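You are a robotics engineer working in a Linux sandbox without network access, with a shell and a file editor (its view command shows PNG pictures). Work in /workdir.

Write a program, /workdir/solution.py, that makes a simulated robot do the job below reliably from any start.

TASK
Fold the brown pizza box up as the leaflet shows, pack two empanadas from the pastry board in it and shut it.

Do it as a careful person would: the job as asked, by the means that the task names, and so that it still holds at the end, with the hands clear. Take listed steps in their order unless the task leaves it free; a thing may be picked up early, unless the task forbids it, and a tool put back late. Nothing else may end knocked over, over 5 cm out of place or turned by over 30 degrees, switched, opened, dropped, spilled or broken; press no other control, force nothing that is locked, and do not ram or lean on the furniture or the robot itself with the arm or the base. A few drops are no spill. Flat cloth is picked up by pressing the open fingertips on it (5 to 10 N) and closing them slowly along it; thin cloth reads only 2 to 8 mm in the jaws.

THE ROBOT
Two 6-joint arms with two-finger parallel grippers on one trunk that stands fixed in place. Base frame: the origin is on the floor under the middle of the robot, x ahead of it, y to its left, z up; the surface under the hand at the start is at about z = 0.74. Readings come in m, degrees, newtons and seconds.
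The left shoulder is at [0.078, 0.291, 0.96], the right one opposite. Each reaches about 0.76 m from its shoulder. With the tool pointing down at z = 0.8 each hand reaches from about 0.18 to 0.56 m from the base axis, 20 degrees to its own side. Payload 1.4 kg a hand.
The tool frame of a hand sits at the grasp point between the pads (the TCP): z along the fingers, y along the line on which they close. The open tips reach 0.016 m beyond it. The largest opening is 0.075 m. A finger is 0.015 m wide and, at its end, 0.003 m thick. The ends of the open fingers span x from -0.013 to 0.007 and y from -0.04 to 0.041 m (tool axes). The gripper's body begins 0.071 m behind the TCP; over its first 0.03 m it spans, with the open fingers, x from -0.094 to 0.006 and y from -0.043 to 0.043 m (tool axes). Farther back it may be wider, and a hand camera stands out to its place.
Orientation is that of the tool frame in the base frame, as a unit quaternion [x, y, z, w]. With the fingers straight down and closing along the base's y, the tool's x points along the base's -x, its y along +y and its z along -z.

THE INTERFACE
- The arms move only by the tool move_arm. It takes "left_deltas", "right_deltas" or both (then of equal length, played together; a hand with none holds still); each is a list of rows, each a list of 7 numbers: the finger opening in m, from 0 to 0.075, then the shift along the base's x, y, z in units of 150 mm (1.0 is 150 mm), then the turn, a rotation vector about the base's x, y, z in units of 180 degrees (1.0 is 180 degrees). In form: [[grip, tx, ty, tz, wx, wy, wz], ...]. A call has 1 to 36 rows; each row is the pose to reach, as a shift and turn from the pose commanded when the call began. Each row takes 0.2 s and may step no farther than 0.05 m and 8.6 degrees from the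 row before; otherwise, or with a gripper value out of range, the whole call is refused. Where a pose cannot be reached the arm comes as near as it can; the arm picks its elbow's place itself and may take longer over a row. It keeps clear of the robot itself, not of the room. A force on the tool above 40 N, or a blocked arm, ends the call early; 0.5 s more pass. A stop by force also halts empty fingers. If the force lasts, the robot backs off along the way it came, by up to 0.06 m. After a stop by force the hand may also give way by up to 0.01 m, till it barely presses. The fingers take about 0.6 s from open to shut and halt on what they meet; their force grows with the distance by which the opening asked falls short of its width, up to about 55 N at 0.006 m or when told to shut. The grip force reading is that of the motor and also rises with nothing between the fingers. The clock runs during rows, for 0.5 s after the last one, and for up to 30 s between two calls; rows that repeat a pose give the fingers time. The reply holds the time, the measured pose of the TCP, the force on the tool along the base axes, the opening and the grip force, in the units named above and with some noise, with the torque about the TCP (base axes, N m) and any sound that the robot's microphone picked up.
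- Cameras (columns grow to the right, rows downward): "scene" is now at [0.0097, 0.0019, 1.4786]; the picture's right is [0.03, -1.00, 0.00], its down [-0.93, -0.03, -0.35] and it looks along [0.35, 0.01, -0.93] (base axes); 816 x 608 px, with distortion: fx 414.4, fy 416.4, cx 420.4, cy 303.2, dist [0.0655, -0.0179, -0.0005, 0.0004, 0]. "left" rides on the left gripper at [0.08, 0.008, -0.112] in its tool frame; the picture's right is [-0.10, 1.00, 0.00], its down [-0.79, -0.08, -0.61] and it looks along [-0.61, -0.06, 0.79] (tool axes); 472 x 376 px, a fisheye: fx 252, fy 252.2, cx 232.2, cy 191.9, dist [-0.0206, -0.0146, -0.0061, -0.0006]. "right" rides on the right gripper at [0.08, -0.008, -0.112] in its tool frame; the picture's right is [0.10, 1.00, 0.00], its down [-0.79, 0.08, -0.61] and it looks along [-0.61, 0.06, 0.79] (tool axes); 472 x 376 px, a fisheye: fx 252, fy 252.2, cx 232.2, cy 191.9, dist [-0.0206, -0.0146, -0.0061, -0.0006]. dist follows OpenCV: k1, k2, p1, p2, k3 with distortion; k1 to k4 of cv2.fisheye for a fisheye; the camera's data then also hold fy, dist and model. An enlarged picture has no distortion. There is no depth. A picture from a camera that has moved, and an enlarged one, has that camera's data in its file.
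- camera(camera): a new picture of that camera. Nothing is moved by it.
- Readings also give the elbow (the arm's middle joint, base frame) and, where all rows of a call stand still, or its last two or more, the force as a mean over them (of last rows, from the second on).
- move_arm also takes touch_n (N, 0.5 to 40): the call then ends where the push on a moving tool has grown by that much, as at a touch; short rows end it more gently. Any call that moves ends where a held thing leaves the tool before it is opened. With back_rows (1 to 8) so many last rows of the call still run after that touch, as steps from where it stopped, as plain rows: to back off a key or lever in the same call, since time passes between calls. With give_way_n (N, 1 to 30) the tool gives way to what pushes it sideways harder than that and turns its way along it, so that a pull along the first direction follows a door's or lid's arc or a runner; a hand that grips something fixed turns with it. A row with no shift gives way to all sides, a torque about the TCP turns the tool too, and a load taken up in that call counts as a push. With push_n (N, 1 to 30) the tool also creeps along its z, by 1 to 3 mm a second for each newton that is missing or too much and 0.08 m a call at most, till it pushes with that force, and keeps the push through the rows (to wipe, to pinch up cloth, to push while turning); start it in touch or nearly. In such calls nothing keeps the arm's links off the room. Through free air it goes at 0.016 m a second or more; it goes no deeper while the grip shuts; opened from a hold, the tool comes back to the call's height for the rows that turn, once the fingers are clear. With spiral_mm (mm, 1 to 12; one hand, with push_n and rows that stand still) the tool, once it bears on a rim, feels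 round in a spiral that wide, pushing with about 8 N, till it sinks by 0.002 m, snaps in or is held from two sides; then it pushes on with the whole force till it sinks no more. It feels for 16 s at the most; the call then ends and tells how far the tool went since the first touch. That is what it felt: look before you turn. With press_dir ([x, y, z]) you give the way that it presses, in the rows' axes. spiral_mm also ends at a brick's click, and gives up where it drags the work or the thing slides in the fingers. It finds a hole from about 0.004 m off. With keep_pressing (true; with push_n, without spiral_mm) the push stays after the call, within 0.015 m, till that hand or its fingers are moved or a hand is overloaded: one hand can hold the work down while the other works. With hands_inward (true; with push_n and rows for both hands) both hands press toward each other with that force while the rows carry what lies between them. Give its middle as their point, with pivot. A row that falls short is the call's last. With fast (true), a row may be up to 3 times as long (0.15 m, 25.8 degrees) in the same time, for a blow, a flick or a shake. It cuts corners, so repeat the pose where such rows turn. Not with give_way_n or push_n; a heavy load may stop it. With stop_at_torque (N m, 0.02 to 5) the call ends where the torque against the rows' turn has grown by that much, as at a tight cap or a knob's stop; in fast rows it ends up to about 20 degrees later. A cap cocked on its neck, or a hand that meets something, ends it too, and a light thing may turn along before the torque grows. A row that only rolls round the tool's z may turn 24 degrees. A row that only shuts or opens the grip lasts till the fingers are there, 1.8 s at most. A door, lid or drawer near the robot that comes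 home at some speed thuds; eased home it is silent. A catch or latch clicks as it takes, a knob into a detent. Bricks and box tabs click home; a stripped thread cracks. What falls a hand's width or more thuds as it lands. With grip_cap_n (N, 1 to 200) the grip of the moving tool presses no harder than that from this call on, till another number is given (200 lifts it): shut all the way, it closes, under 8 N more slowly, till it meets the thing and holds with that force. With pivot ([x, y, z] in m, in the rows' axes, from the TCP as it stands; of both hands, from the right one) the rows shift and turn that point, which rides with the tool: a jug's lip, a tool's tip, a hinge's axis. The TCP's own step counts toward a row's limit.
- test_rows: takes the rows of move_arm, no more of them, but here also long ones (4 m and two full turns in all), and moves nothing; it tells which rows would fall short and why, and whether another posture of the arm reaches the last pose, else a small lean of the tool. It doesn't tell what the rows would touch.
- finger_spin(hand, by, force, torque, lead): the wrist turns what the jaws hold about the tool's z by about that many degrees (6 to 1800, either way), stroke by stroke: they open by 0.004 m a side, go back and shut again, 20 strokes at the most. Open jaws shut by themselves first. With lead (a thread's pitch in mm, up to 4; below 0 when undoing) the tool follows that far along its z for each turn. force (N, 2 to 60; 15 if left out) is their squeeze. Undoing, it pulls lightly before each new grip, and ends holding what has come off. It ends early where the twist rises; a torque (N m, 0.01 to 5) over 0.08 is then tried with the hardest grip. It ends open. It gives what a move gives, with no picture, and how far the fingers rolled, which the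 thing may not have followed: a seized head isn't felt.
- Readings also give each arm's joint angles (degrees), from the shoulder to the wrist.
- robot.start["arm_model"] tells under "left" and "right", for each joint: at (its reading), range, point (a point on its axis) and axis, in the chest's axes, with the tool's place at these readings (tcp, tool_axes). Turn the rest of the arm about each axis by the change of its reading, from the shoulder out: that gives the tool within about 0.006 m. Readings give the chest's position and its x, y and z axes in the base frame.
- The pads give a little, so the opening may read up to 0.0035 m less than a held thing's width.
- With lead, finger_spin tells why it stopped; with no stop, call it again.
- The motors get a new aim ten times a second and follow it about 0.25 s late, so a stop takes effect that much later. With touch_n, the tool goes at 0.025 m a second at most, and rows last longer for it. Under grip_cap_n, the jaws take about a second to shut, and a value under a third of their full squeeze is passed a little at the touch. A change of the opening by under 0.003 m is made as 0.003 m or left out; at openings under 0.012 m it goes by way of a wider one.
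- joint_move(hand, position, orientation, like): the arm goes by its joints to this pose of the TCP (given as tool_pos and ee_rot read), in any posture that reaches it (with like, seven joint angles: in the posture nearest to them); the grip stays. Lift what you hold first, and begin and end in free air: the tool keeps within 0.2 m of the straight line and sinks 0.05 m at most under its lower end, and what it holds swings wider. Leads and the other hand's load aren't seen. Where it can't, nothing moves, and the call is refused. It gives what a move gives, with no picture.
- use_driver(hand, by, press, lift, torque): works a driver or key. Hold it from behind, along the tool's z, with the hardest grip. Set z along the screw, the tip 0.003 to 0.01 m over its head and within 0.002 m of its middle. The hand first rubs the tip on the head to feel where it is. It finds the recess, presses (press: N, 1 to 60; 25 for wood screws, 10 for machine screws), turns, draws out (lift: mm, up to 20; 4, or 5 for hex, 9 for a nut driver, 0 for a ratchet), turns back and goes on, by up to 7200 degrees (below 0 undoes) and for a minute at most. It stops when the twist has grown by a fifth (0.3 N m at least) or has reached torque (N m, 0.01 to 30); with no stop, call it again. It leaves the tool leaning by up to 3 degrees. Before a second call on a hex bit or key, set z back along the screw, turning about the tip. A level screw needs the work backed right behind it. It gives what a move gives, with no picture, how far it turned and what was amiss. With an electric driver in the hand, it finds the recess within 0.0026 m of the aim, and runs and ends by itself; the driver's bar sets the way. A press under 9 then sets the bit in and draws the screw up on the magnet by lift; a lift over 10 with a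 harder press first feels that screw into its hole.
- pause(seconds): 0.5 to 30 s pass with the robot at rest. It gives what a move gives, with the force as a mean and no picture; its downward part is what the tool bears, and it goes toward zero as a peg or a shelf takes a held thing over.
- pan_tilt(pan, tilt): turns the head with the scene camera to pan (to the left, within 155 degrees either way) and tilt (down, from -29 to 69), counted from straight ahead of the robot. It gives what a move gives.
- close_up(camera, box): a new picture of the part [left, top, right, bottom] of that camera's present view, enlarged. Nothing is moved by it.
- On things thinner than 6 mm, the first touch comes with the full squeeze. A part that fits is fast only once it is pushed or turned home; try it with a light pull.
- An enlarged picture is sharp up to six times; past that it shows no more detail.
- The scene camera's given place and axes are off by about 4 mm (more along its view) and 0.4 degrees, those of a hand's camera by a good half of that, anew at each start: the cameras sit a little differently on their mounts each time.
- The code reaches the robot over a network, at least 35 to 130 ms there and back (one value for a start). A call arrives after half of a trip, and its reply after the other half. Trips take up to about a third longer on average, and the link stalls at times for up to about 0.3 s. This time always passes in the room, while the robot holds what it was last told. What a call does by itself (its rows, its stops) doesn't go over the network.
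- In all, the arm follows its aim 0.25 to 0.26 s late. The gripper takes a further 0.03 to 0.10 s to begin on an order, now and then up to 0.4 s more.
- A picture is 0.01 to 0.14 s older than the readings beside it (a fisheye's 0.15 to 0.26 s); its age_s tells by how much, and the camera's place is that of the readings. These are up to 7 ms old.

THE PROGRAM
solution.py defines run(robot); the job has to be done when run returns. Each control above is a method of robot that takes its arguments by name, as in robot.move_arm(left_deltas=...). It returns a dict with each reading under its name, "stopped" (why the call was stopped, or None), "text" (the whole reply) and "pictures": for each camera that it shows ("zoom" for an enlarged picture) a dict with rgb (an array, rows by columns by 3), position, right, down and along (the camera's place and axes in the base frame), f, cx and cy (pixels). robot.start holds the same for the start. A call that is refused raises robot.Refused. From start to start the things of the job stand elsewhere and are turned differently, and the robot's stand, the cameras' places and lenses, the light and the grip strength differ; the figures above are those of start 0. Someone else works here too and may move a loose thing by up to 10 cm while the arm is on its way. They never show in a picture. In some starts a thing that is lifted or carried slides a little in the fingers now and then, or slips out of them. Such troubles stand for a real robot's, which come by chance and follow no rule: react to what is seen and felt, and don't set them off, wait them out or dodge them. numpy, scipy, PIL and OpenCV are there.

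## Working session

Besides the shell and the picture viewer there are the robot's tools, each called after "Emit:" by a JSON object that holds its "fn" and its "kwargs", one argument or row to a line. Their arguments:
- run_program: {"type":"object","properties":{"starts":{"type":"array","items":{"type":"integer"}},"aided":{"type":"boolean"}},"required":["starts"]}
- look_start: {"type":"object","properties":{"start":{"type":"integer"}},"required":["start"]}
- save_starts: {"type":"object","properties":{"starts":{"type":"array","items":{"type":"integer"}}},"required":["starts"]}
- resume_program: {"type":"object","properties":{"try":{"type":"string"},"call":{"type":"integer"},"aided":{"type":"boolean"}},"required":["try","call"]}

Start 0 reads:
clock: 0.0
left_tool_pos: [0.3016, 0.1456, 1.0138]
left_ee_rot: [0.004, 1.0, -0.006, -0.001]
left_contact_force: [0.4, 0.4, -0.5]
left_wrist_torque: [-0.02, -0.01, 0.0]
left_opening: 0.075
left_grip_force: 0.0
left_joint angles: [28.1, 11.8, 0.0, 83.9, 84.1, 89.3, 27.6]
left_elbow: [0.125, 0.2649, 1.218]
right_tool_pos: [0.3035, -0.1258, 0.9505]
right_ee_rot: [-0.007, 1.0, 0.0, -0.012]
right_contact_force: [0.0, -0.3, -0.6]
right_wrist_torque: [-0.04, -0.01, -0.01]
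right_opening: 0.075
right_grip_force: 0.0
right_joint angles: [31.1, 15.5, 0.0, 93.9, 71.8, 89.3, 30.2]
right_elbow: [0.138, -0.2529, 1.214]
chest position: [-0.0001, -0.0, 0.96]
chest axes: [[1.0, -0.0004, 0.0], [0.0004, 1.0, 0.0], [0.0, 0.0, 1.0]]
head pan, tilt: [2.0, 69.2]
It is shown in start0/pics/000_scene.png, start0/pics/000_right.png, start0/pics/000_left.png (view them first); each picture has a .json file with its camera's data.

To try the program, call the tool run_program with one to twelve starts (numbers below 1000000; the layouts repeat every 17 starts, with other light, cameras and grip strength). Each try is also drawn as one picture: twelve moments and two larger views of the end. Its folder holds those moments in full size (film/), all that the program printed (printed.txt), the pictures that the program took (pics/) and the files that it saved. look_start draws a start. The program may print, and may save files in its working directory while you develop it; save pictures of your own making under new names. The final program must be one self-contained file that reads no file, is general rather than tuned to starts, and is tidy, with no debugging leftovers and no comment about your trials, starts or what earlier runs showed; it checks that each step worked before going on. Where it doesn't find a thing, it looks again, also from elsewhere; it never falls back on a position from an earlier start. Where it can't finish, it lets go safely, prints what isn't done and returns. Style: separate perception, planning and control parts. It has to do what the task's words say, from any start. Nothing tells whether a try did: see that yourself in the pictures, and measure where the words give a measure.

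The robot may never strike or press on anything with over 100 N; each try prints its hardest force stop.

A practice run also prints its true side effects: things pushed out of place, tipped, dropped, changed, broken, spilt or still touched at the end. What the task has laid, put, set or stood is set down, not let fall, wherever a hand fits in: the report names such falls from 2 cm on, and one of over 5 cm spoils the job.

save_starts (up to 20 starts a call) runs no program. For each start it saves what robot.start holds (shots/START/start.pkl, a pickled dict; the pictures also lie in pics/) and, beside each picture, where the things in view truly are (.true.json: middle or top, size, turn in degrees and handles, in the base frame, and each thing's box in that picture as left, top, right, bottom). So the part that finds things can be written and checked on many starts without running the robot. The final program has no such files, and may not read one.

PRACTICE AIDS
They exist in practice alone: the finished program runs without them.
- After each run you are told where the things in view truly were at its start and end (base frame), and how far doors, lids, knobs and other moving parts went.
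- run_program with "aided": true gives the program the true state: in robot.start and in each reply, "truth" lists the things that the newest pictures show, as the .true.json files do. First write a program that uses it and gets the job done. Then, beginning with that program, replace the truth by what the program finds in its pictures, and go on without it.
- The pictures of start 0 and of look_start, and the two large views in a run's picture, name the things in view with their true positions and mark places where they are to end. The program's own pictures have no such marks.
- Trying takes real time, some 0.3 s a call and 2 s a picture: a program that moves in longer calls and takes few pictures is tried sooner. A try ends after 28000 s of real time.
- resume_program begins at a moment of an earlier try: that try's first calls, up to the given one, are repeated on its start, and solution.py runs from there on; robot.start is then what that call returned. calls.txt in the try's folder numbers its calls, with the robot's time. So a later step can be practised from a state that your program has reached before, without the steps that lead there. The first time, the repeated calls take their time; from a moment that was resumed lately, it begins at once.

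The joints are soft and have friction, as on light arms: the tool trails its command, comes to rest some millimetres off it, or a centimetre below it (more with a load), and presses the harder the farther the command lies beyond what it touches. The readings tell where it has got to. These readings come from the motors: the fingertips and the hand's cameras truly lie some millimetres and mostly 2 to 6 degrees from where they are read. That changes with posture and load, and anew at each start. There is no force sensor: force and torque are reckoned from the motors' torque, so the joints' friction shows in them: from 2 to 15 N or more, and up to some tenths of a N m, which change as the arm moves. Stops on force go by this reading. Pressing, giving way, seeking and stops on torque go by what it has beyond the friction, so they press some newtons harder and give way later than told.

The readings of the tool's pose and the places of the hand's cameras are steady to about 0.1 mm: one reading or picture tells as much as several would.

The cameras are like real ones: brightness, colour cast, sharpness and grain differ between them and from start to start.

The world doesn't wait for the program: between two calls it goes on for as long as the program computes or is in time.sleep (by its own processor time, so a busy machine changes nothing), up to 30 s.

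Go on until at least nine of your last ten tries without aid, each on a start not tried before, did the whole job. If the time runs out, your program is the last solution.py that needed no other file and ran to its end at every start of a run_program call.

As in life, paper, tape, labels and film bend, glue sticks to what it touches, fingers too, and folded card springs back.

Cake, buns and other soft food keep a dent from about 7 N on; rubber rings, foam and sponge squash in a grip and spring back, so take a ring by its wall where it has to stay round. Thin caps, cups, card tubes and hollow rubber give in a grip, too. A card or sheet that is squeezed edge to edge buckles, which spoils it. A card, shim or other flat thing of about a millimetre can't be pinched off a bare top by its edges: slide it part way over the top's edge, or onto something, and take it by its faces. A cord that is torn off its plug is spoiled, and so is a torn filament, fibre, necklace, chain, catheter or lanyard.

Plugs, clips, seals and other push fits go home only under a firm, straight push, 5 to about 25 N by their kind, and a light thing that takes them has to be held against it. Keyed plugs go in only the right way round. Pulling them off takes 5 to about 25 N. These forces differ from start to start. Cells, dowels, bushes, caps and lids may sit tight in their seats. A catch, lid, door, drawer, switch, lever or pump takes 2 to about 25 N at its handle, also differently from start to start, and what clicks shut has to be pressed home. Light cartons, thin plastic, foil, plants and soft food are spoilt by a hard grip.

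```bash
cd /workdir; ls -laR . | head -50; cat start0/pics/*.json; nproc; free -g; python3 -c "import cv2, scipy, numpy, sys; print(cv2.__version__, scipy.__version__, numpy.__version__, sys.version)"
```

```text
.:
total 16
drwxr-xr-x  4 agent agent 4096 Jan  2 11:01 .
drwxr-xr-x 22 root  root  4096 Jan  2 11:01 ..
drwxr-xr-x  2 agent agent 4096 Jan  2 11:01 pics
drwxr-xr-x  3 agent agent 4096 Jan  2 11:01 start0

./pics:
total 8
drwxr-xr-x 2 agent agent 4096 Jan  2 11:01 .
drwxr-xr-x 4 agent agent 4096 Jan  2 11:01 ..

./start0:
total 12
drwxr-xr-x 3 agent agent 4096 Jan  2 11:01 .
drwxr-xr-x 4 agent agent 4096 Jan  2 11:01 ..
drwxr-xr-x 2 agent agent 4096 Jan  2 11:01 pics

./start0/pics:
total 1236
drwxr-xr-x 2 agent agent   4096 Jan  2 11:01 .
drwxr-xr-x 3 agent agent   4096 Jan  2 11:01 ..
-rw-r--r-- 1 agent agent    279 Jan  1  1970 000_left.json
-rw-r--r-- 1 agent agent 295054 Jan  1  1970 000_left.png
-rw-r--r-- 1 agent agent    275 Jan  1  1970 000_right.json
-rw-r--r-- 1 agent agent 291520 Jan  1  1970 000_right.png
-rw-r--r-- 1 agent agent    276 Jan  1  1970 000_scene.json
-rw-r--r-- 1 agent agent 647261 Jan  1  1970 000_scene.png
{"position": [0.2215, 0.1548, 1.1255], "right": [0.1051, 0.9944, -0.0127], "down": [0.7868, -0.0753, 0.6126], "along": [0.6082, -0.0744, -0.7903], "f": 252.0, "cx": 232.2, "cy": 191.9, "fy": 252.2, "dist": [-0.0206, -0.0146, -0.0061, -0.0006], "model": "fisheye", "age_s": 0.225}{"position": [0.2268, -0.1339, 1.065], "right": [-0.114, 0.9935, 0.0016], "down": [0.7995, 0.0908, 0.5937], "along": [0.5897, 0.069, -0.8046], "f": 252.0, "cx": 232.2, "cy": 191.9, "fy": 252.2, "dist": [-0.0206, -0.0146, -0.0061, -0.0006], "model": "fisheye", "age_s": 0.188}{"position": [0.0097, 0.0019, 1.4786], "right": [0.0339, -0.9994, 0.0], "down": [-0.9344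, -0.0317, -0.3548], "along": [0.3546, 0.012, -0.9349], "f": 414.4, "cx": 420.4, "cy": 303.2, "fy": 416.4, "dist": [0.0655, -0.0179, -0.0005, 0.0004, 0], "model": "radial", "age_s": 0.127}2
               total        used        free      shared  buff/cache   available
Mem:               3           0           3           0           0           3
Swap:              0           0           0
4.12.0 1.16.1 2.3.5 3.13.15 (main, Aug  5 2026, 12:25:43) [GCC 15.3.0]
```

View /workdir/start0/pics/000_scene.png

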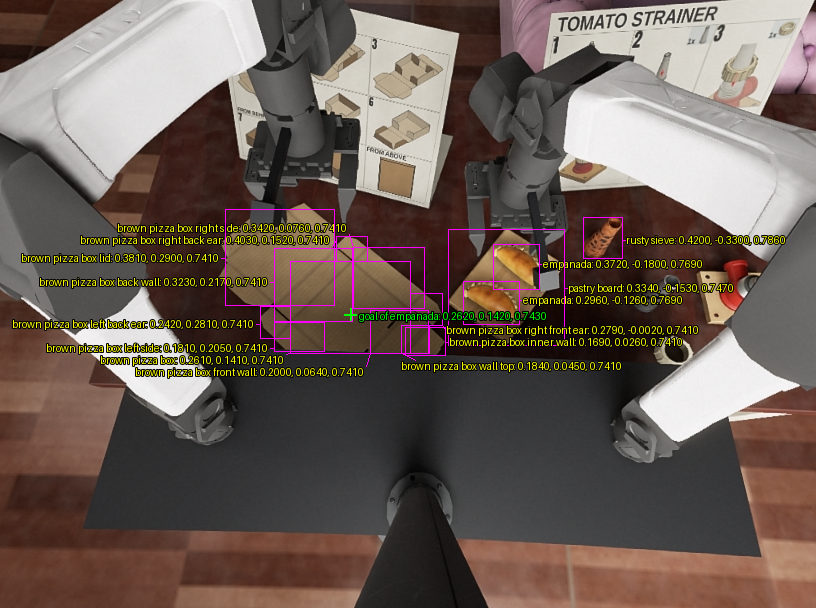

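View /workdir/start0/pics/000_right.png

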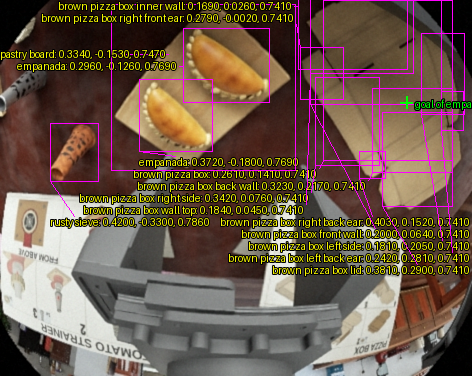

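View /workdir/start0/pics/000_left.png

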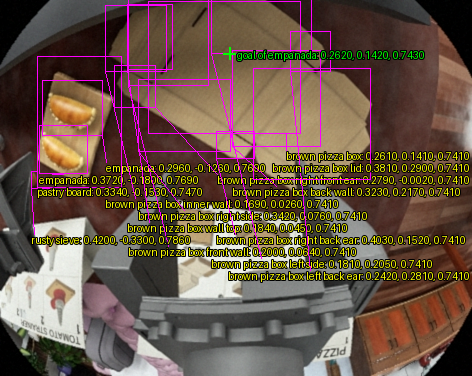

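Emit:
{"fn": "save_starts", "kwargs": {
  "starts": [0,1,2,3,4,5,6,7,8,9,10,11,12,13,14,15,16]
}}

```text
shots/0: start.pkl, pics/000_scene.true.json, pics/000_right.true.json, pics/000_left.true.json
shots/1: start.pkl, pics/000_scene.true.json, pics/000_right.true.json, pics/000_left.true.json
shots/2: start.pkl, pics/000_scene.true.json, pics/000_right.true.json, pics/000_left.true.json
shots/3: start.pkl, pics/000_scene.true.json, pics/000_right.true.json, pics/000_left.true.json
shots/4: start.pkl, pics/000_scene.true.json, pics/000_right.true.json, pics/000_left.true.json
shots/5: start.pkl, pics/000_scene.true.json, pics/000_right.true.json, pics/000_left.true.json
shots/6: start.pkl, pics/000_scene.true.json, pics/000_right.true.json, pics/000_left.true.json
shots/7: start.pkl, pics/000_scene.true.json, pics/000_right.true.json, pics/000_left.true.json
shots/8: start.pkl, pics/000_scene.true.json, pics/000_right.true.json, pics/000_left.true.json
shots/9: start.pkl, pics/000_scene.true.json, pics/000_right.true.json, pics/000_left.true.json
shots/10: start.pkl, pics/000_scene.true.json, pics/000_right.true.json, pics/000_left.true.json
shots/11: start.pkl, pics/000_scene.true.json, pics/000_right.true.json, pics/000_left.true.json
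shots/12: start.pkl, pics/000_scene.true.json, pics/000_right.true.json, pics/000_left.true.json
shots/13: start.pkl, pics/000_scene.true.json, pics/000_right.true.json, pics/000_left.true.json
shots/14: start.pkl, pics/000_scene.true.json, pics/000_right.true.json, pics/000_left.true.json
shots/15: start.pkl, pics/000_scene.true.json, pics/000_right.true.json, pics/000_left.true.json
shots/16: start.pkl, pics/000_scene.true.json, pics/000_right.true.json, pics/000_left.true.json
```

```bash
cd /workdir; ls -R shots/0; cat shots/0/pics/000_scene.true.json; python3 -c "
import pickle
d=pickle.load(open('shots/0/start.pkl','rb'))
for k,v in d.items():
    if k=='pictures':
        for c,p in v.items(): print(c,{a:(b if a!='rgb' else b.shape) for a,b in p.items()})
    else: print(k,repr(v))
"
```

```text
shots/0:
pics
start.pkl

shots/0/pics:
000_left.json
000_left.png
000_left.true.json
000_right.json
000_right.png
000_right.true.json
000_scene.json
000_scene.png
000_scene.true.json
{"time_s": 0.0, "things": [{"name": "brown pizza box", "centre": [0.261, 0.141, 0.741], "size": [0.163, 0.153, 0.003], "yaw": -39.0, "tilt": 0, "foot_top_z": [0.74, 0.743], "box": [290, 261, 410, 353]}, {"name": "empanada", "centre": [0.296, -0.126, 0.769], "size": [0.108, 0.051, 0.03], "yaw": -121.0, "tilt": 0, "foot_top_z": [0.754, 0.784], "box": [463, 281, 519, 324]}, {"name": "brown pizza box inside", "top": [0.262, 0.142, 0.743], "size": [0.136, 0.116], "yaw": -39.0}, {"name": "empanada", "centre": [0.372, -0.18, 0.769], "size": [0.108, 0.051, 0.029], "yaw": -133.0, "tilt": 0, "foot_top_z": [0.754, 0.783], "box": [493, 244, 539, 289]}, {"name": "pastry board", "centre": [0.334, -0.153, 0.747], "size": [0.135, 0.2, 0.014], "yaw": -126.0, "tilt": 0, "foot_top_z": [0.74, 0.754], "box": [448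, 229, 564, 345]}, {"name": "brown pizza box right front ear", "centre": [0.279, -0.002, 0.741], "handles": [[0.262, -0.016, 0.741]], "moves": "turns", "axis": [-0.78, 0.63, 0.0], "pivot": [0.296, 0.019, 0.741], "now": -0.0, "shut_open": [90.0, 0.0], "box": [410, 293, 442, 325]}, {"name": "brown pizza box back wall", "centre": [0.323, 0.217, 0.741], "moves": "turns", "axis": [0.78, -0.63, 0.0], "pivot": [0.309, 0.2, 0.741], "now": -0.0, "shut_open": [90.0, 0.0], "box": [274, 248, 352, 321]}, {"name": "brown pizza box inner wall", "centre": [0.169, 0.026, 0.741], "handles": [[0.161, 0.016, 0.741]], "moves": "turns", "axis": [-0.78, 0.63, 0.0], "pivot": [0.182, 0.042, 0.741], "now": 0.0, "shut_open": [90.0, 0.0], "box": [405, 327, 445, 355]}, {"name": "brown pizza box right side", "centre": [0.342, 0.076, 0.741], "moves": "turns", "axis": [-0.63, -0.78, 0.0], "pivot": [0.325, 0.09, 0.741], "now": 0.0, "shut_open": [90.0, 0.0], "box": [353, 247, 424, 308]}, {"name": "brown pizza box wall top", "centre": [0.184, 0.045, 0.741], "moves": "turns", "axis": [-0.78, 0.63, 0.0], "pivot": [0.186, 0.048, 0.741], "now": 0.0, "shut_open": [90.0, 0.0], "box": [401, 325, 429, 353]}, {"name": "brown pizza box right back ear", "centre": [0.403, 0.152, 0.741], "handles": [[0.411, 0.169, 0.741]], "moves": "turns", "axis": [0.78, -0.63, 0.0], "pivot": [0.388, 0.133, 0.741], "now": 0.0, "shut_open": [90.0, 0.0], "box": [336, 236, 367, 261]}, {"name": "brown pizza box front wall", "centre": [0.2, 0.064, 0.741], "moves": "turns", "axis": [-0.78, 0.63, 0.0], "pivot": [0.213, 0.081, 0.741], "now": -0.0, "shut_open": [90.0, 0.0], "box": [370, 310, 428, 353]}, {"name": "rusty sieve", "centre": [0.42, -0.33, 0.786], "size": [0.044, 0.044, 0.092], "yaw": -90.0, "tilt": 0, "foot_top_z": [0.74, 0.832],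 "box": [583, 217, 622, 258]}, {"name": "brown pizza box left side", "centre": [0.181, 0.205, 0.741], "moves": "turns", "axis": [0.63, 0.78, 0.0], "pivot": [0.198, 0.192, 0.741], "now": 0.0, "shut_open": [90.0, 0.0], "box": [274, 322, 324, 351]}, {"name": "brown pizza box left back ear", "centre": [0.242, 0.281, 0.741], "handles": [[0.261, 0.29, 0.741]], "moves": "turns", "axis": [0.78, -0.63, 0.0], "pivot": [0.226, 0.263, 0.741], "now": 0.0, "shut_open": [90.0, 0.0], "box": [260, 306, 290, 338]}, {"name": "brown pizza box lid", "centre": [0.381, 0.29, 0.741], "moves": "turns", "axis": [0.78, -0.63, 0.0], "pivot": [0.336, 0.234, 0.741], "now": 0.0, "shut_open": [90.0, 0.0], "box": [225, 209, 334, 305]}]}stopped None
text 'clock: 0.0\nleft_tool_pos: [0.3016, 0.1456, 1.0138]\nleft_ee_rot: [0.004, 1.0, -0.006, -0.001]\nleft_contact_force: [0.4, 0.4, -0.5]\nleft_wrist_torque: [-0.02, -0.01, 0.0]\nleft_opening: 0.075\nleft_grip_force: 0.0\nleft_joint angles: [28.1, 11.8, 0.0, 83.9, 84.1, 89.3, 27.6]\nleft_elbow: [0.125, 0.2649, 1.218]\nright_tool_pos: [0.3035, -0.1258, 0.9505]\nright_ee_rot: [-0.007, 1.0, 0.0, -0.012]\nright_contact_force: [0.0, -0.3, -0.6]\nright_wrist_torque: [-0.04, -0.01, -0.01]\nright_opening: 0.075\nright_grip_force: 0.0\nright_joint angles: [31.1, 15.5, 0.0, 93.9, 71.8, 89.3, 30.2]\nright_elbow: [0.138, -0.2529, 1.214]\nchest position: [-0.0001, -0.0, 0.96]\nchest axes: [[1.0, -0.0004, 0.0], [0.0004, 1.0, 0.0], [0.0, 0.0, 1.0]]\nhead pan, tilt: [2.0, 69.2]'
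clock 0.0
left_tool_pos [0.3016, 0.1456, 1.0138]
left_ee_rot [0.004, 1.0, -0.006, -0.001]
left_contact_force [0.4, 0.4, -0.5]
left_wrist_torque [-0.02, -0.01, 0.0]
left_opening 0.075
left_grip_force 0.0
left_joint angles [28.1, 11.8, 0.0, 83.9, 84.1, 89.3, 27.6]
left_elbow [0.125, 0.2649, 1.218]
right_tool_pos [0.3035, -0.1258, 0.9505]
right_ee_rot [-0.007, 1.0, 0.0, -0.012]
right_contact_force [0.0, -0.3, -0.6]
right_wrist_torque [-0.04, -0.01, -0.01]
right_opening 0.075
right_grip_force 0.0
right_joint angles [31.1, 15.5, 0.0, 93.9, 71.8, 89.3, 30.2]
right_elbow [0.138, -0.2529, 1.214]
chest position [-0.0001, -0.0, 0.96]
chest axes [[1.0, -0.0004, 0.0], [0.0004, 1.0, 0.0], [0.0, 0.0, 1.0]]
head pan, tilt [2.0, 69.2]
scene {'position': array([0.0097, 0.0019, 1.4786]), 'right': array([ 0.0339, -0.9994,  0.    ]), 'down': array([-0.9344, -0.0317, -0.3548]), 'along': array([ 0.3546,  0.012 , -0.9349]), 'f': 414.4, 'cx': 420.4, 'cy': 303.2, 'fy': 416.4, 'dist': array([ 0.0655, -0.0179, -0.0005,  0.0004,  0.    ]), 'model': 'radial', 'age_s': 0.127, 'rgb': (608, 816, 3)}
right {'position': array([ 0.2268, -0.1339,  1.065 ]), 'right': array([-0.114 ,  0.9935,  0.0016]), 'down': array([0.7995, 0.0908, 0.5937]), 'along': array([ 0.5897,  0.069 , -0.8046]), 'f': 252.0, 'cx': 232.2, 'cy': 191.9, 'fy': 252.2, 'dist': array([-0.0206, -0.0146, -0.0061, -0.0006]), 'model': 'fisheye', 'age_s': 0.188, 'rgb': (376, 472, 3)}
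left {'position': array([0.2215, 0.1548, 1.1255]), 'right': array([ 0.1051,  0.9944, -0.0127]), 'down': array([ 0.7868, -0.0753,  0.6126]), 'along': array([ 0.6082, -0.0744, -0.7903]), 'f': 252.0, 'cx': 232.2, 'cy': 191.9, 'fy': 252.2, 'dist': array([-0.0206, -0.0146, -0.0061, -0.0006]), 'model': 'fisheye', 'age_s': 0.225, 'rgb': (376, 472, 3)}
arm_model {'left': {'at': [28.12, 11.77, 0.0, 83.9, 84.09, 89.34, 27.6], 'range': [[-148.0, 173.0], [-88.0, 118.0], [0.0, 0.0], [2.0, 175.0], [-88.0, 88.0], [2.0, 178.0], [-118.0, 118.0]], 'point': [[0.06, 0.3, -0.0409], [0.0776, 0.2906, 0.0], [0.0776, 0.2906, 0.0], [0.1251, 0.2652, 0.2584], [0.3454, 0.1475, 0.294], [0.3805, 0.1287, 0.2201], [0.3456, 0.1469, 0.1847]], 'axis': [[0.0, 0.0, -1.0], [0.4713, 0.882, 0.0], [0.0, 0.0, 0.0], [0.4713, 0.882, 0.0], [0.4713, 0.882, 0.0], [0.882, -0.4713, 0.0042], [0.0017, 0.0121, 0.9999]], 'slides': [False, False, False, False, False, False, False], 'tcp': [0.3014, 0.1457, 0.0537], 'tool_axes': [[-1.0, 0.0091, 0.0016], [0.009, 0.9999, -0.0121], [-0.0017, -0.0121, -0.9999]]}, 'right': {'at': [31.06, 15.52, 0.0, 93.86, 71.83, 89.34, 30.18], 'range': [[-148.0, 173.0], [-88.0, 118.0], [0.0, 0.0], [2.0, 175.0], [-88.0, 88.0], [2.0, 178.0], [-118.0, 118.0]], 'point': [[0.06, -0.3, -0.0409], [0.0771, -0.2897, 0.0], [0.0771, -0.2897, 0.0], [0.1376, -0.2532, 0.2544], [0.3527, -0.1237, 0.2296], [0.3852, -0.1042, 0.1548], [0.3505, -0.1246, 0.1204]], 'axis': [[0.0, 0.0, 1.0], [-0.5159, 0.8566, 0.0], [0.0, 0.0, 0.0], [-0.5159, 0.8566, 0.0], [-0.5159, 0.8566, 0.0], [-0.8564, -0.5158, 0.0213], [-0.0242, -0.001, -0.9997]], 'slides': [False, False, False, False, False, False, False], 'tcp': [0.3033, -0.1254, -0.0095], 'tool_axes': [[-0.9996, -0.0152, 0.0242], [-0.0152, 0.9999, -0.0007], [-0.0242, -0.001, -0.9997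]]}}
```

```bash
cd /workdir; python3 -c "
import pickle,json,numpy as np
from PIL import Image
ims=[]
for s in range(17):
    d=pickle.load(open(f'shots/{s}/start.pkl','rb'))
    ims.append(d['pictures']['scene']['rgb'])
    t=json.load(open(f'shots/{s}/pics/000_scene.true.json'))
    print('---',s,d['left_tool_pos'],d['right_tool_pos'],d['chest position'],d['head pan, tilt'],d['pictures']['scene']['position'])
    for th in t['things']:
        if 'moves' in th: continue
        print('   ',th['name'],th.get('centre',th.get('top')),th['size'],th['yaw'])
for k in range(0,17,4):
    g=ims[k:k+4]
    while len(g)<4: g.append(np.zeros_like(ims[0]))
    Image.fromarray(np.vstack([np.hstack(g[:2]),np.hstack(g[2:])])).save(f'pics/sheet{k//4}.png')
"
```

```text
--- 0 [0.3016, 0.1456, 1.0138] [0.3035, -0.1258, 0.9505] [-0.0001, -0.0, 0.96] [2.0, 69.2] [0.0097 0.0019 1.4786]
    brown pizza box [0.261, 0.141, 0.741] [0.163, 0.153, 0.003] -39.0
    empanada [0.296, -0.126, 0.769] [0.108, 0.051, 0.03] -121.0
    brown pizza box inside [0.262, 0.142, 0.743] [0.136, 0.116] -39.0
    empanada [0.372, -0.18, 0.769] [0.108, 0.051, 0.029] -133.0
    pastry board [0.334, -0.153, 0.747] [0.135, 0.2, 0.014] -126.0
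    rusty sieve [0.42, -0.33, 0.786] [0.044, 0.044, 0.092] -90.0
--- 1 [0.3062, 0.127, 0.9517] [0.2735, -0.4431, 1.002] [-0.0, -0.0001, 0.9601] [20.0, 68.8] [0.0069 0.0193 1.479 ]
    brown pizza box [0.357, 0.154, 0.741] [0.163, 0.153, 0.003] 29.0
    empanada [0.447, -0.182, 0.769] [0.108, 0.051, 0.029] 130.0
    brown pizza box inside [0.356, 0.156, 0.743] [0.136, 0.116] 29.0
    empanada [0.511, -0.114, 0.769] [0.108, 0.051, 0.03] 142.0
    new sieve [0.41, -0.46, 0.786] [0.044, 0.044, 0.092] -90.0
    ring nut [0.31, -0.49, 0.75] [0.058, 0.058, 0.02] 180.0
--- 2 [0.3008, 0.3934, 0.9513] [0.2447, -0.5919, 0.9507] [-0.0001, -0.0, 0.96] [-32.7, 56.9] [ 0.0136 -0.0382  1.4922]
    brown pizza box [0.512, -0.047, 0.741] [0.163, 0.153, 0.003] 29.0
    empanada [0.444, -0.356, 0.769] [0.108, 0.051, 0.029] -159.0
    brown pizza box inside [0.511, -0.045, 0.743] [0.136, 0.116] 29.0
    empanada [0.401, -0.274, 0.769] [0.108, 0.051, 0.03] -147.0
    ring nut [0.36, -0.54, 0.75] [0.058, 0.058, 0.02] 180.0
    new sieve [0.46, -0.51, 0.786] [0.044, 0.044, 0.092] -90.0
    pastry board [0.423, -0.315, 0.747] [0.135, 0.2, 0.014] -152.0
    scrap tray [0.46, -0.85, 0.755] [0.13, 0.16, 0.03] -90.0
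    rusty sieve [0.57, -0.43, 0.786] [0.044, 0.044, 0.092] -90.0
--- 3 [0.359, 0.1667, 0.9498] [0.3215, -0.5264, 0.9523] [0.0002, -0.0002, 0.9599] [6.0, 60.2] [0.0207 0.007  1.4883]
    brown pizza box [0.393, 0.173, 0.741] [0.163, 0.153, 0.003] -12.0
    empanada [0.413, -0.222, 0.769] [0.108, 0.051, 0.03] -37.0
    brown pizza box inside [0.393, 0.175, 0.743] [0.136, 0.116] -12.0
    empanada [0.475, -0.153, 0.769] [0.108, 0.051, 0.029] -49.0
    new sieve [0.41, -0.46, 0.786] [0.044, 0.044, 0.092] -90.0
    ring nut [0.31, -0.49, 0.75] [0.058, 0.058, 0.02] 180.0
--- 4 [0.2702, 0.0393, 0.9519] [0.325, -0.2676, 1.0213] [-0.0001, -0.0001, 0.9599] [-26.1, 68.2] [ 0.0052 -0.0251  1.4796]
    brown pizza box [0.274, 0.017, 0.741] [0.163, 0.153, 0.003] -13.0
    empanada [0.252, -0.275, 0.769] [0.108, 0.051, 0.03] -106.0
    brown pizza box inside [0.274, 0.019, 0.743] [0.136, 0.116] -13.0
    empanada [0.339, -0.309, 0.769] [0.108, 0.051, 0.029] -118.0
    pastry board [0.295, -0.292, 0.747] [0.135, 0.2, 0.014] -111.0
--- 5 [0.3522, 0.4826, 0.9533] [0.3153, -0.2356, 0.9486] [0.0, 0.0001, 0.9601] [4.4, 52.4] [0.0293 0.0057 1.498 ]
    brown pizza box [0.465, 0.065, 0.741] [0.163, 0.153, 0.003] -13.0
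    empanada [0.547, -0.222, 0.769] [0.108, 0.051, 0.03] -75.0
    brown pizza box inside [0.466, 0.067, 0.743] [0.136, 0.116] -13.0
    empanada [0.639, -0.206, 0.769] [0.108, 0.051, 0.029] -87.0
    ring nut [0.41, -0.49, 0.75] [0.058, 0.058, 0.02] 180.0
    new sieve [0.51, -0.46, 0.786] [0.044, 0.044, 0.092] -90.0
    pastry board [0.593, -0.214, 0.747] [0.135, 0.2, 0.014] -80.0
--- 6 [0.3102, 0.1179, 0.9499] [0.3194, -0.528, 0.9514] [-0.0001, -0.0001, 0.96] [-14.7, 48.4] [ 0.0306 -0.0201  1.5033]
    brown pizza box [0.473, 0.114, 0.741] [0.163, 0.153, 0.003] -34.0
    empanada [0.475, -0.25, 0.769] [0.108, 0.051, 0.029] 164.0
    brown pizza box inside [0.474, 0.116, 0.743] [0.136, 0.116] -34.0
    empanada [0.49, -0.158, 0.769] [0.108, 0.051, 0.03] 176.0
    ring nut [0.41, -0.49, 0.75] [0.058, 0.058, 0.02] 180.0
    new sieve [0.51, -0.46, 0.786] [0.044, 0.044, 0.092] -90.0
--- 7 [0.2506, 0.4793, 1.0175] [0.2773, -0.4472, 0.9793] [-0.0001, 0.0001, 0.96] [13.1, 53.8] [0.0261 0.0168 1.4961]
    brown pizza box [0.488, 0.172, 0.741] [0.163, 0.153, 0.003] 32.0
    empanada [0.46, -0.153, 0.769] [0.108, 0.051, 0.03] 113.0
    brown pizza box inside [0.488, 0.173, 0.743] [0.136, 0.116] 32.0
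    empanada [0.371, -0.18, 0.769] [0.108, 0.051, 0.029] 101.0
    ring nut [0.36, -0.54, 0.75] [0.058, 0.058, 0.02] 180.0
    new sieve [0.46, -0.51, 0.786] [0.044, 0.044, 0.092] -90.0
    rusty sieve [0.57, -0.43, 0.786] [0.044, 0.044, 0.092] -90.0
    pastry board [0.416, -0.167, 0.747] [0.135, 0.2, 0.014] 108.0
--- 8 [0.2698, 0.4477, 0.9743] [0.2538, -0.4757, 0.982] [-0.0001, 0.0, 0.9601] [-21.8, 60.8] [ 0.0155 -0.0246  1.4875]
    brown pizza box [0.459, 0.096, 0.741] [0.163, 0.153, 0.003] -12.0
    empanada [0.572, -0.232, 0.769] [0.108, 0.051, 0.029] -106.0
    brown pizza box inside [0.46, 0.098, 0.743] [0.136, 0.116] -12.0
    empanada [0.48, -0.217, 0.769] [0.108, 0.051, 0.03] -94.0
    ring nut [0.41, -0.54, 0.75] [0.058, 0.058, 0.02] 180.0
    new sieve [0.51, -0.51, 0.786] [0.044, 0.044, 0.092] -90.0
    rusty sieve [0.62, -0.43, 0.786] [0.044, 0.044, 0.092] -90.0
    pastry board [0.526, -0.225, 0.747] [0.135, 0.2, 0.014] -99.0
--- 9 [0.328, 0.2635, 0.9487] [0.374, -0.4451, 0.9497] [-0.0, -0.0, 0.96] [24.2, 68.8] [0.0054 0.0231 1.479 ]
    brown pizza box [0.426, 0.262, 0.741] [0.163, 0.153, 0.003] 5.0
    empanada [0.5, -0.061, 0.769] [0.108, 0.051, 0.03] 145.0
    brown pizza box inside [0.426, 0.264, 0.743] [0.136, 0.116] 5.0
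    empanada [0.44, -0.132, 0.769] [0.108, 0.051, 0.029] 133.0
    new sieve [0.46, -0.36, 0.786] [0.044, 0.044, 0.092] -90.0
    ring nut [0.36, -0.39, 0.75] [0.058, 0.058, 0.02] 180.0
--- 10 [0.2536, 0.1028, 1.0063] [0.301, -0.1414, 0.9726] [-0.0, -0.0001, 0.96] [2.3, 68.1] [0.0112 0.0022 1.4796]
    brown pizza box [0.322, 0.086, 0.741] [0.163, 0.153, 0.003] 1.0
    empanada [0.257, -0.207, 0.769] [0.108, 0.051, 0.029] 95.0
    brown pizza box inside [0.322, 0.087, 0.743] [0.136, 0.116] 1.0
    empanada [0.348, -0.188, 0.769] [0.108, 0.051, 0.03] 107.0
    pastry board [0.302, -0.197, 0.747] [0.135, 0.2, 0.014] 102.0
    rusty sieve [0.42, -0.33, 0.786] [0.044, 0.044, 0.092] -90.0
--- 11 [0.3082, 0.119, 0.951] [0.2538, -0.4741, 0.9952] [-0.0001, 0.0, 0.9598] [-0.6, 60.7] [ 2.0500e-02 -7.0000e-04  1.4877e+00]
    brown pizza box [0.399, 0.126, 0.741] [0.163, 0.153, 0.003] 29.0
    empanada [0.435, -0.274, 0.769] [0.108, 0.051, 0.03] 57.0
    brown pizza box inside [0.399, 0.128, 0.743] [0.136, 0.116] 29.0
    empanada [0.362, -0.216, 0.769] [0.108, 0.051, 0.029] 45.0
    ring nut [0.31, -0.54, 0.75] [0.058, 0.058, 0.02] 180.0
    new sieve [0.41, -0.51, 0.786] [0.044, 0.044, 0.092] -90.0
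--- 12 [0.3016, 0.145, 0.9771] [0.3592, -0.1591, 0.9491] [-0.0, 0.0001, 0.9599] [4.0, 60.7] [0.0203 0.0047 1.4877]
    brown pizza box [0.333, 0.183, 0.741] [0.163, 0.153, 0.003] -6.0
    empanada [0.339, -0.156, 0.769] [0.108, 0.051, 0.029] 23.0
    brown pizza box inside [0.333, 0.185, 0.743] [0.136, 0.116] -6.0
    empanada [0.386, -0.237, 0.769] [0.108, 0.051, 0.03] 35.0
    pastry board [0.363, -0.196, 0.747] [0.135, 0.2, 0.014] 30.0
    rusty sieve [0.47, -0.38, 0.786] [0.044, 0.044, 0.092] -90.0
--- 13 [0.2558, 0.474, 0.9951] [0.3359, -0.5091, 0.9519] [-0.0, -0.0, 0.96] [-13.7, 66.4] [ 0.0117 -0.014   1.4814]
    brown pizza box [0.474, 0.149, 0.741] [0.163, 0.153, 0.003] 20.0
    empanada [0.456, -0.146, 0.769] [0.108, 0.051, 0.029] -73.0
    brown pizza box inside [0.473, 0.15, 0.743] [0.136, 0.116] 20.0
    empanada [0.372, -0.183, 0.769] [0.108, 0.051, 0.03] -61.0
    ring nut [0.36, -0.44, 0.75] [0.058, 0.058, 0.02] 180.0
    new sieve [0.46, -0.41, 0.786] [0.044, 0.044, 0.092] -90.0
    rusty sieve [0.57, -0.33, 0.786] [0.044, 0.044, 0.092] -90.0
    scrap tray [0.46, -0.75, 0.755] [0.13, 0.16, 0.03] -90.0
    pastry board [0.414, -0.164, 0.747] [0.135, 0.2, 0.014] -66.0
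--- 14 [0.3158, 0.5353, 0.9524] [0.2713, -0.4543, 1.0102] [-0.0, -0.0002, 0.96] [2.5, 51.0] [0.0308 0.0034 1.4998]
    brown pizza box [0.478, 0.168, 0.741] [0.163, 0.153, 0.003] -5.0
    empanada [0.427, -0.139, 0.769] [0.108, 0.051, 0.029] 91.0
    brown pizza box inside [0.478, 0.17, 0.743] [0.136, 0.116] -5.0
    empanada [0.519, -0.126, 0.769] [0.108, 0.051, 0.03] 103.0
    ring nut [0.41, -0.49, 0.75] [0.058, 0.058, 0.02] -180.0
    new sieve [0.51, -0.46, 0.786] [0.044, 0.044, 0.092] -90.0
    rusty sieve [0.62, -0.38, 0.786] [0.044, 0.044, 0.092] -90.0
--- 15 [0.2957, 0.155, 0.9998] [0.2867, -0.4254, 0.9482] [0.0, -0.0001, 0.9601] [9.1, 57.7] [0.0231 0.0111 1.4913]
    brown pizza box [0.442, 0.24, 0.741] [0.163, 0.153, 0.003] 3.0
    empanada [0.509, -0.104, 0.769] [0.108, 0.051, 0.03] -30.0
    brown pizza box inside [0.442, 0.241, 0.743] [0.136, 0.116] 3.0
    empanada [0.562, -0.028, 0.769] [0.108, 0.051, 0.029] -42.0
    ring nut [0.36, -0.39, 0.75] [0.058, 0.058, 0.02] -180.0
    new sieve [0.46, -0.36, 0.786] [0.044, 0.044, 0.092] -90.0
    rusty sieve [0.57, -0.28, 0.786] [0.044, 0.044, 0.092] -90.0
--- 16 [0.3118, 0.1174, 0.9919] [0.3087, -0.1201, 0.9831] [0.0, 0.0, 0.9599] [-10.4, 64.7] [ 0.0146 -0.0111  1.4833]
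    brown pizza box [0.387, 0.152, 0.741] [0.163, 0.153, 0.003] -6.0
    empanada [0.333, -0.188, 0.769] [0.108, 0.051, 0.029] 117.0
    brown pizza box inside [0.387, 0.153, 0.743] [0.136, 0.116] -6.0
    empanada [0.41, -0.136, 0.769] [0.108, 0.051, 0.03] 129.0
    pastry board [0.372, -0.162, 0.747] [0.135, 0.2, 0.014] 124.0
```

View /workdir/pics/sheet0.png

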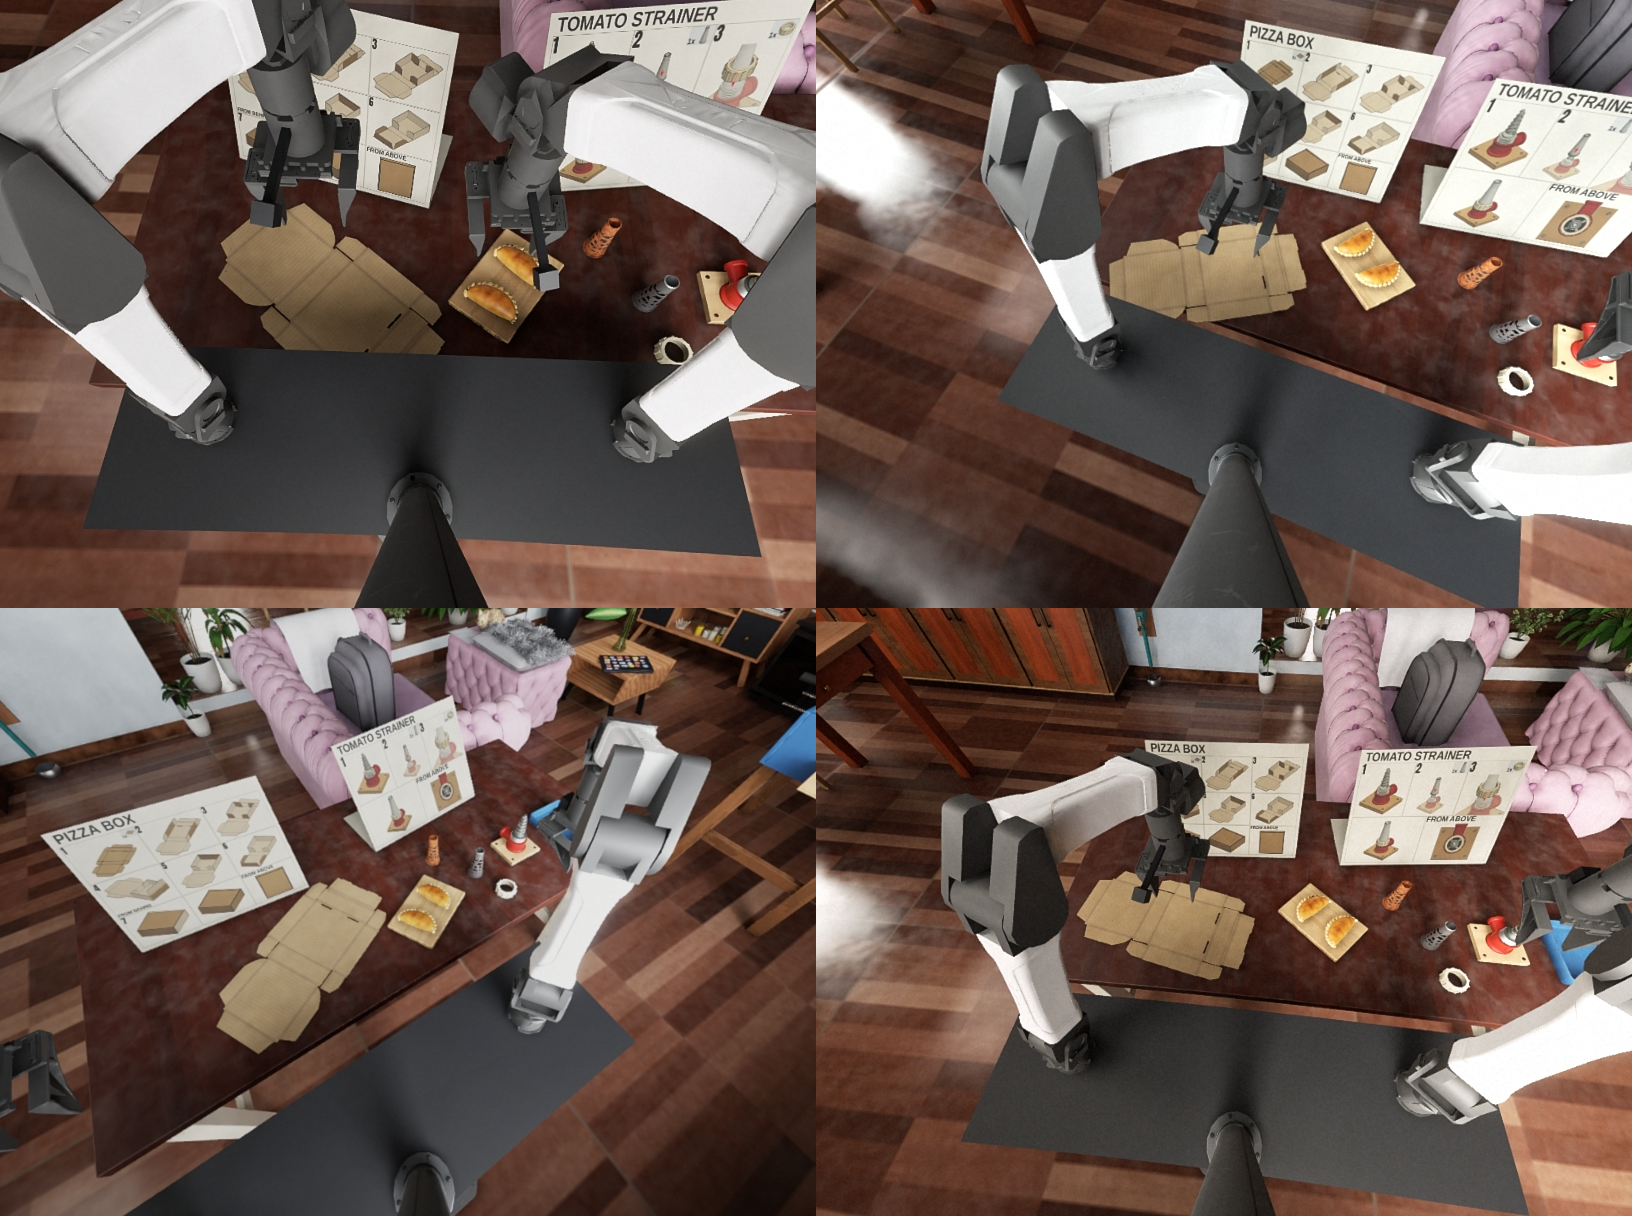

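```bash
cd /workdir; cat > solution.py <<'E'
import numpy as np
def run(robot):
    r=robot.close_up(camera="scene", box=[30,155,330,355])
    print(r['text'])
    print({k:v for k,v in r['pictures']['zoom'].items() if k!='rgb'}, r['pictures']['zoom']['rgb'].shape)
    for box in ([60,215,180,305],[130,185,250,275],[190,170,310,260],[90,260,210,350],[170,230,310,320]):
        robot.close_up(camera="scene", box=box)
    robot.close_up(camera="scene", box=[200,260,410,460])
    robot.close_up(camera="scene", box=[280,265,400,365])
    robot.close_up(camera="scene", box=[205,355,335,455])
    r=robot.close_up(camera="scene", box=[380,260,480,350])
E
python3 -c "
from PIL import Image
import pickle,numpy as np
ims=[pickle.load(open(f'shots/{s}/start.pkl','rb'))['pictures']['scene']['rgb'] for s in range(4,17)]
ims=[np.array(Image.fromarray(i).resize((490,365))) for i in ims]
while len(ims)<16: ims.append(ims[0]*0)
Image.fromarray(np.vstack([np.hstack(ims[k:k+4]) for k in range(0,16,4)])).save('pics/sheetall.png')
"
```

```text
(no output)
```

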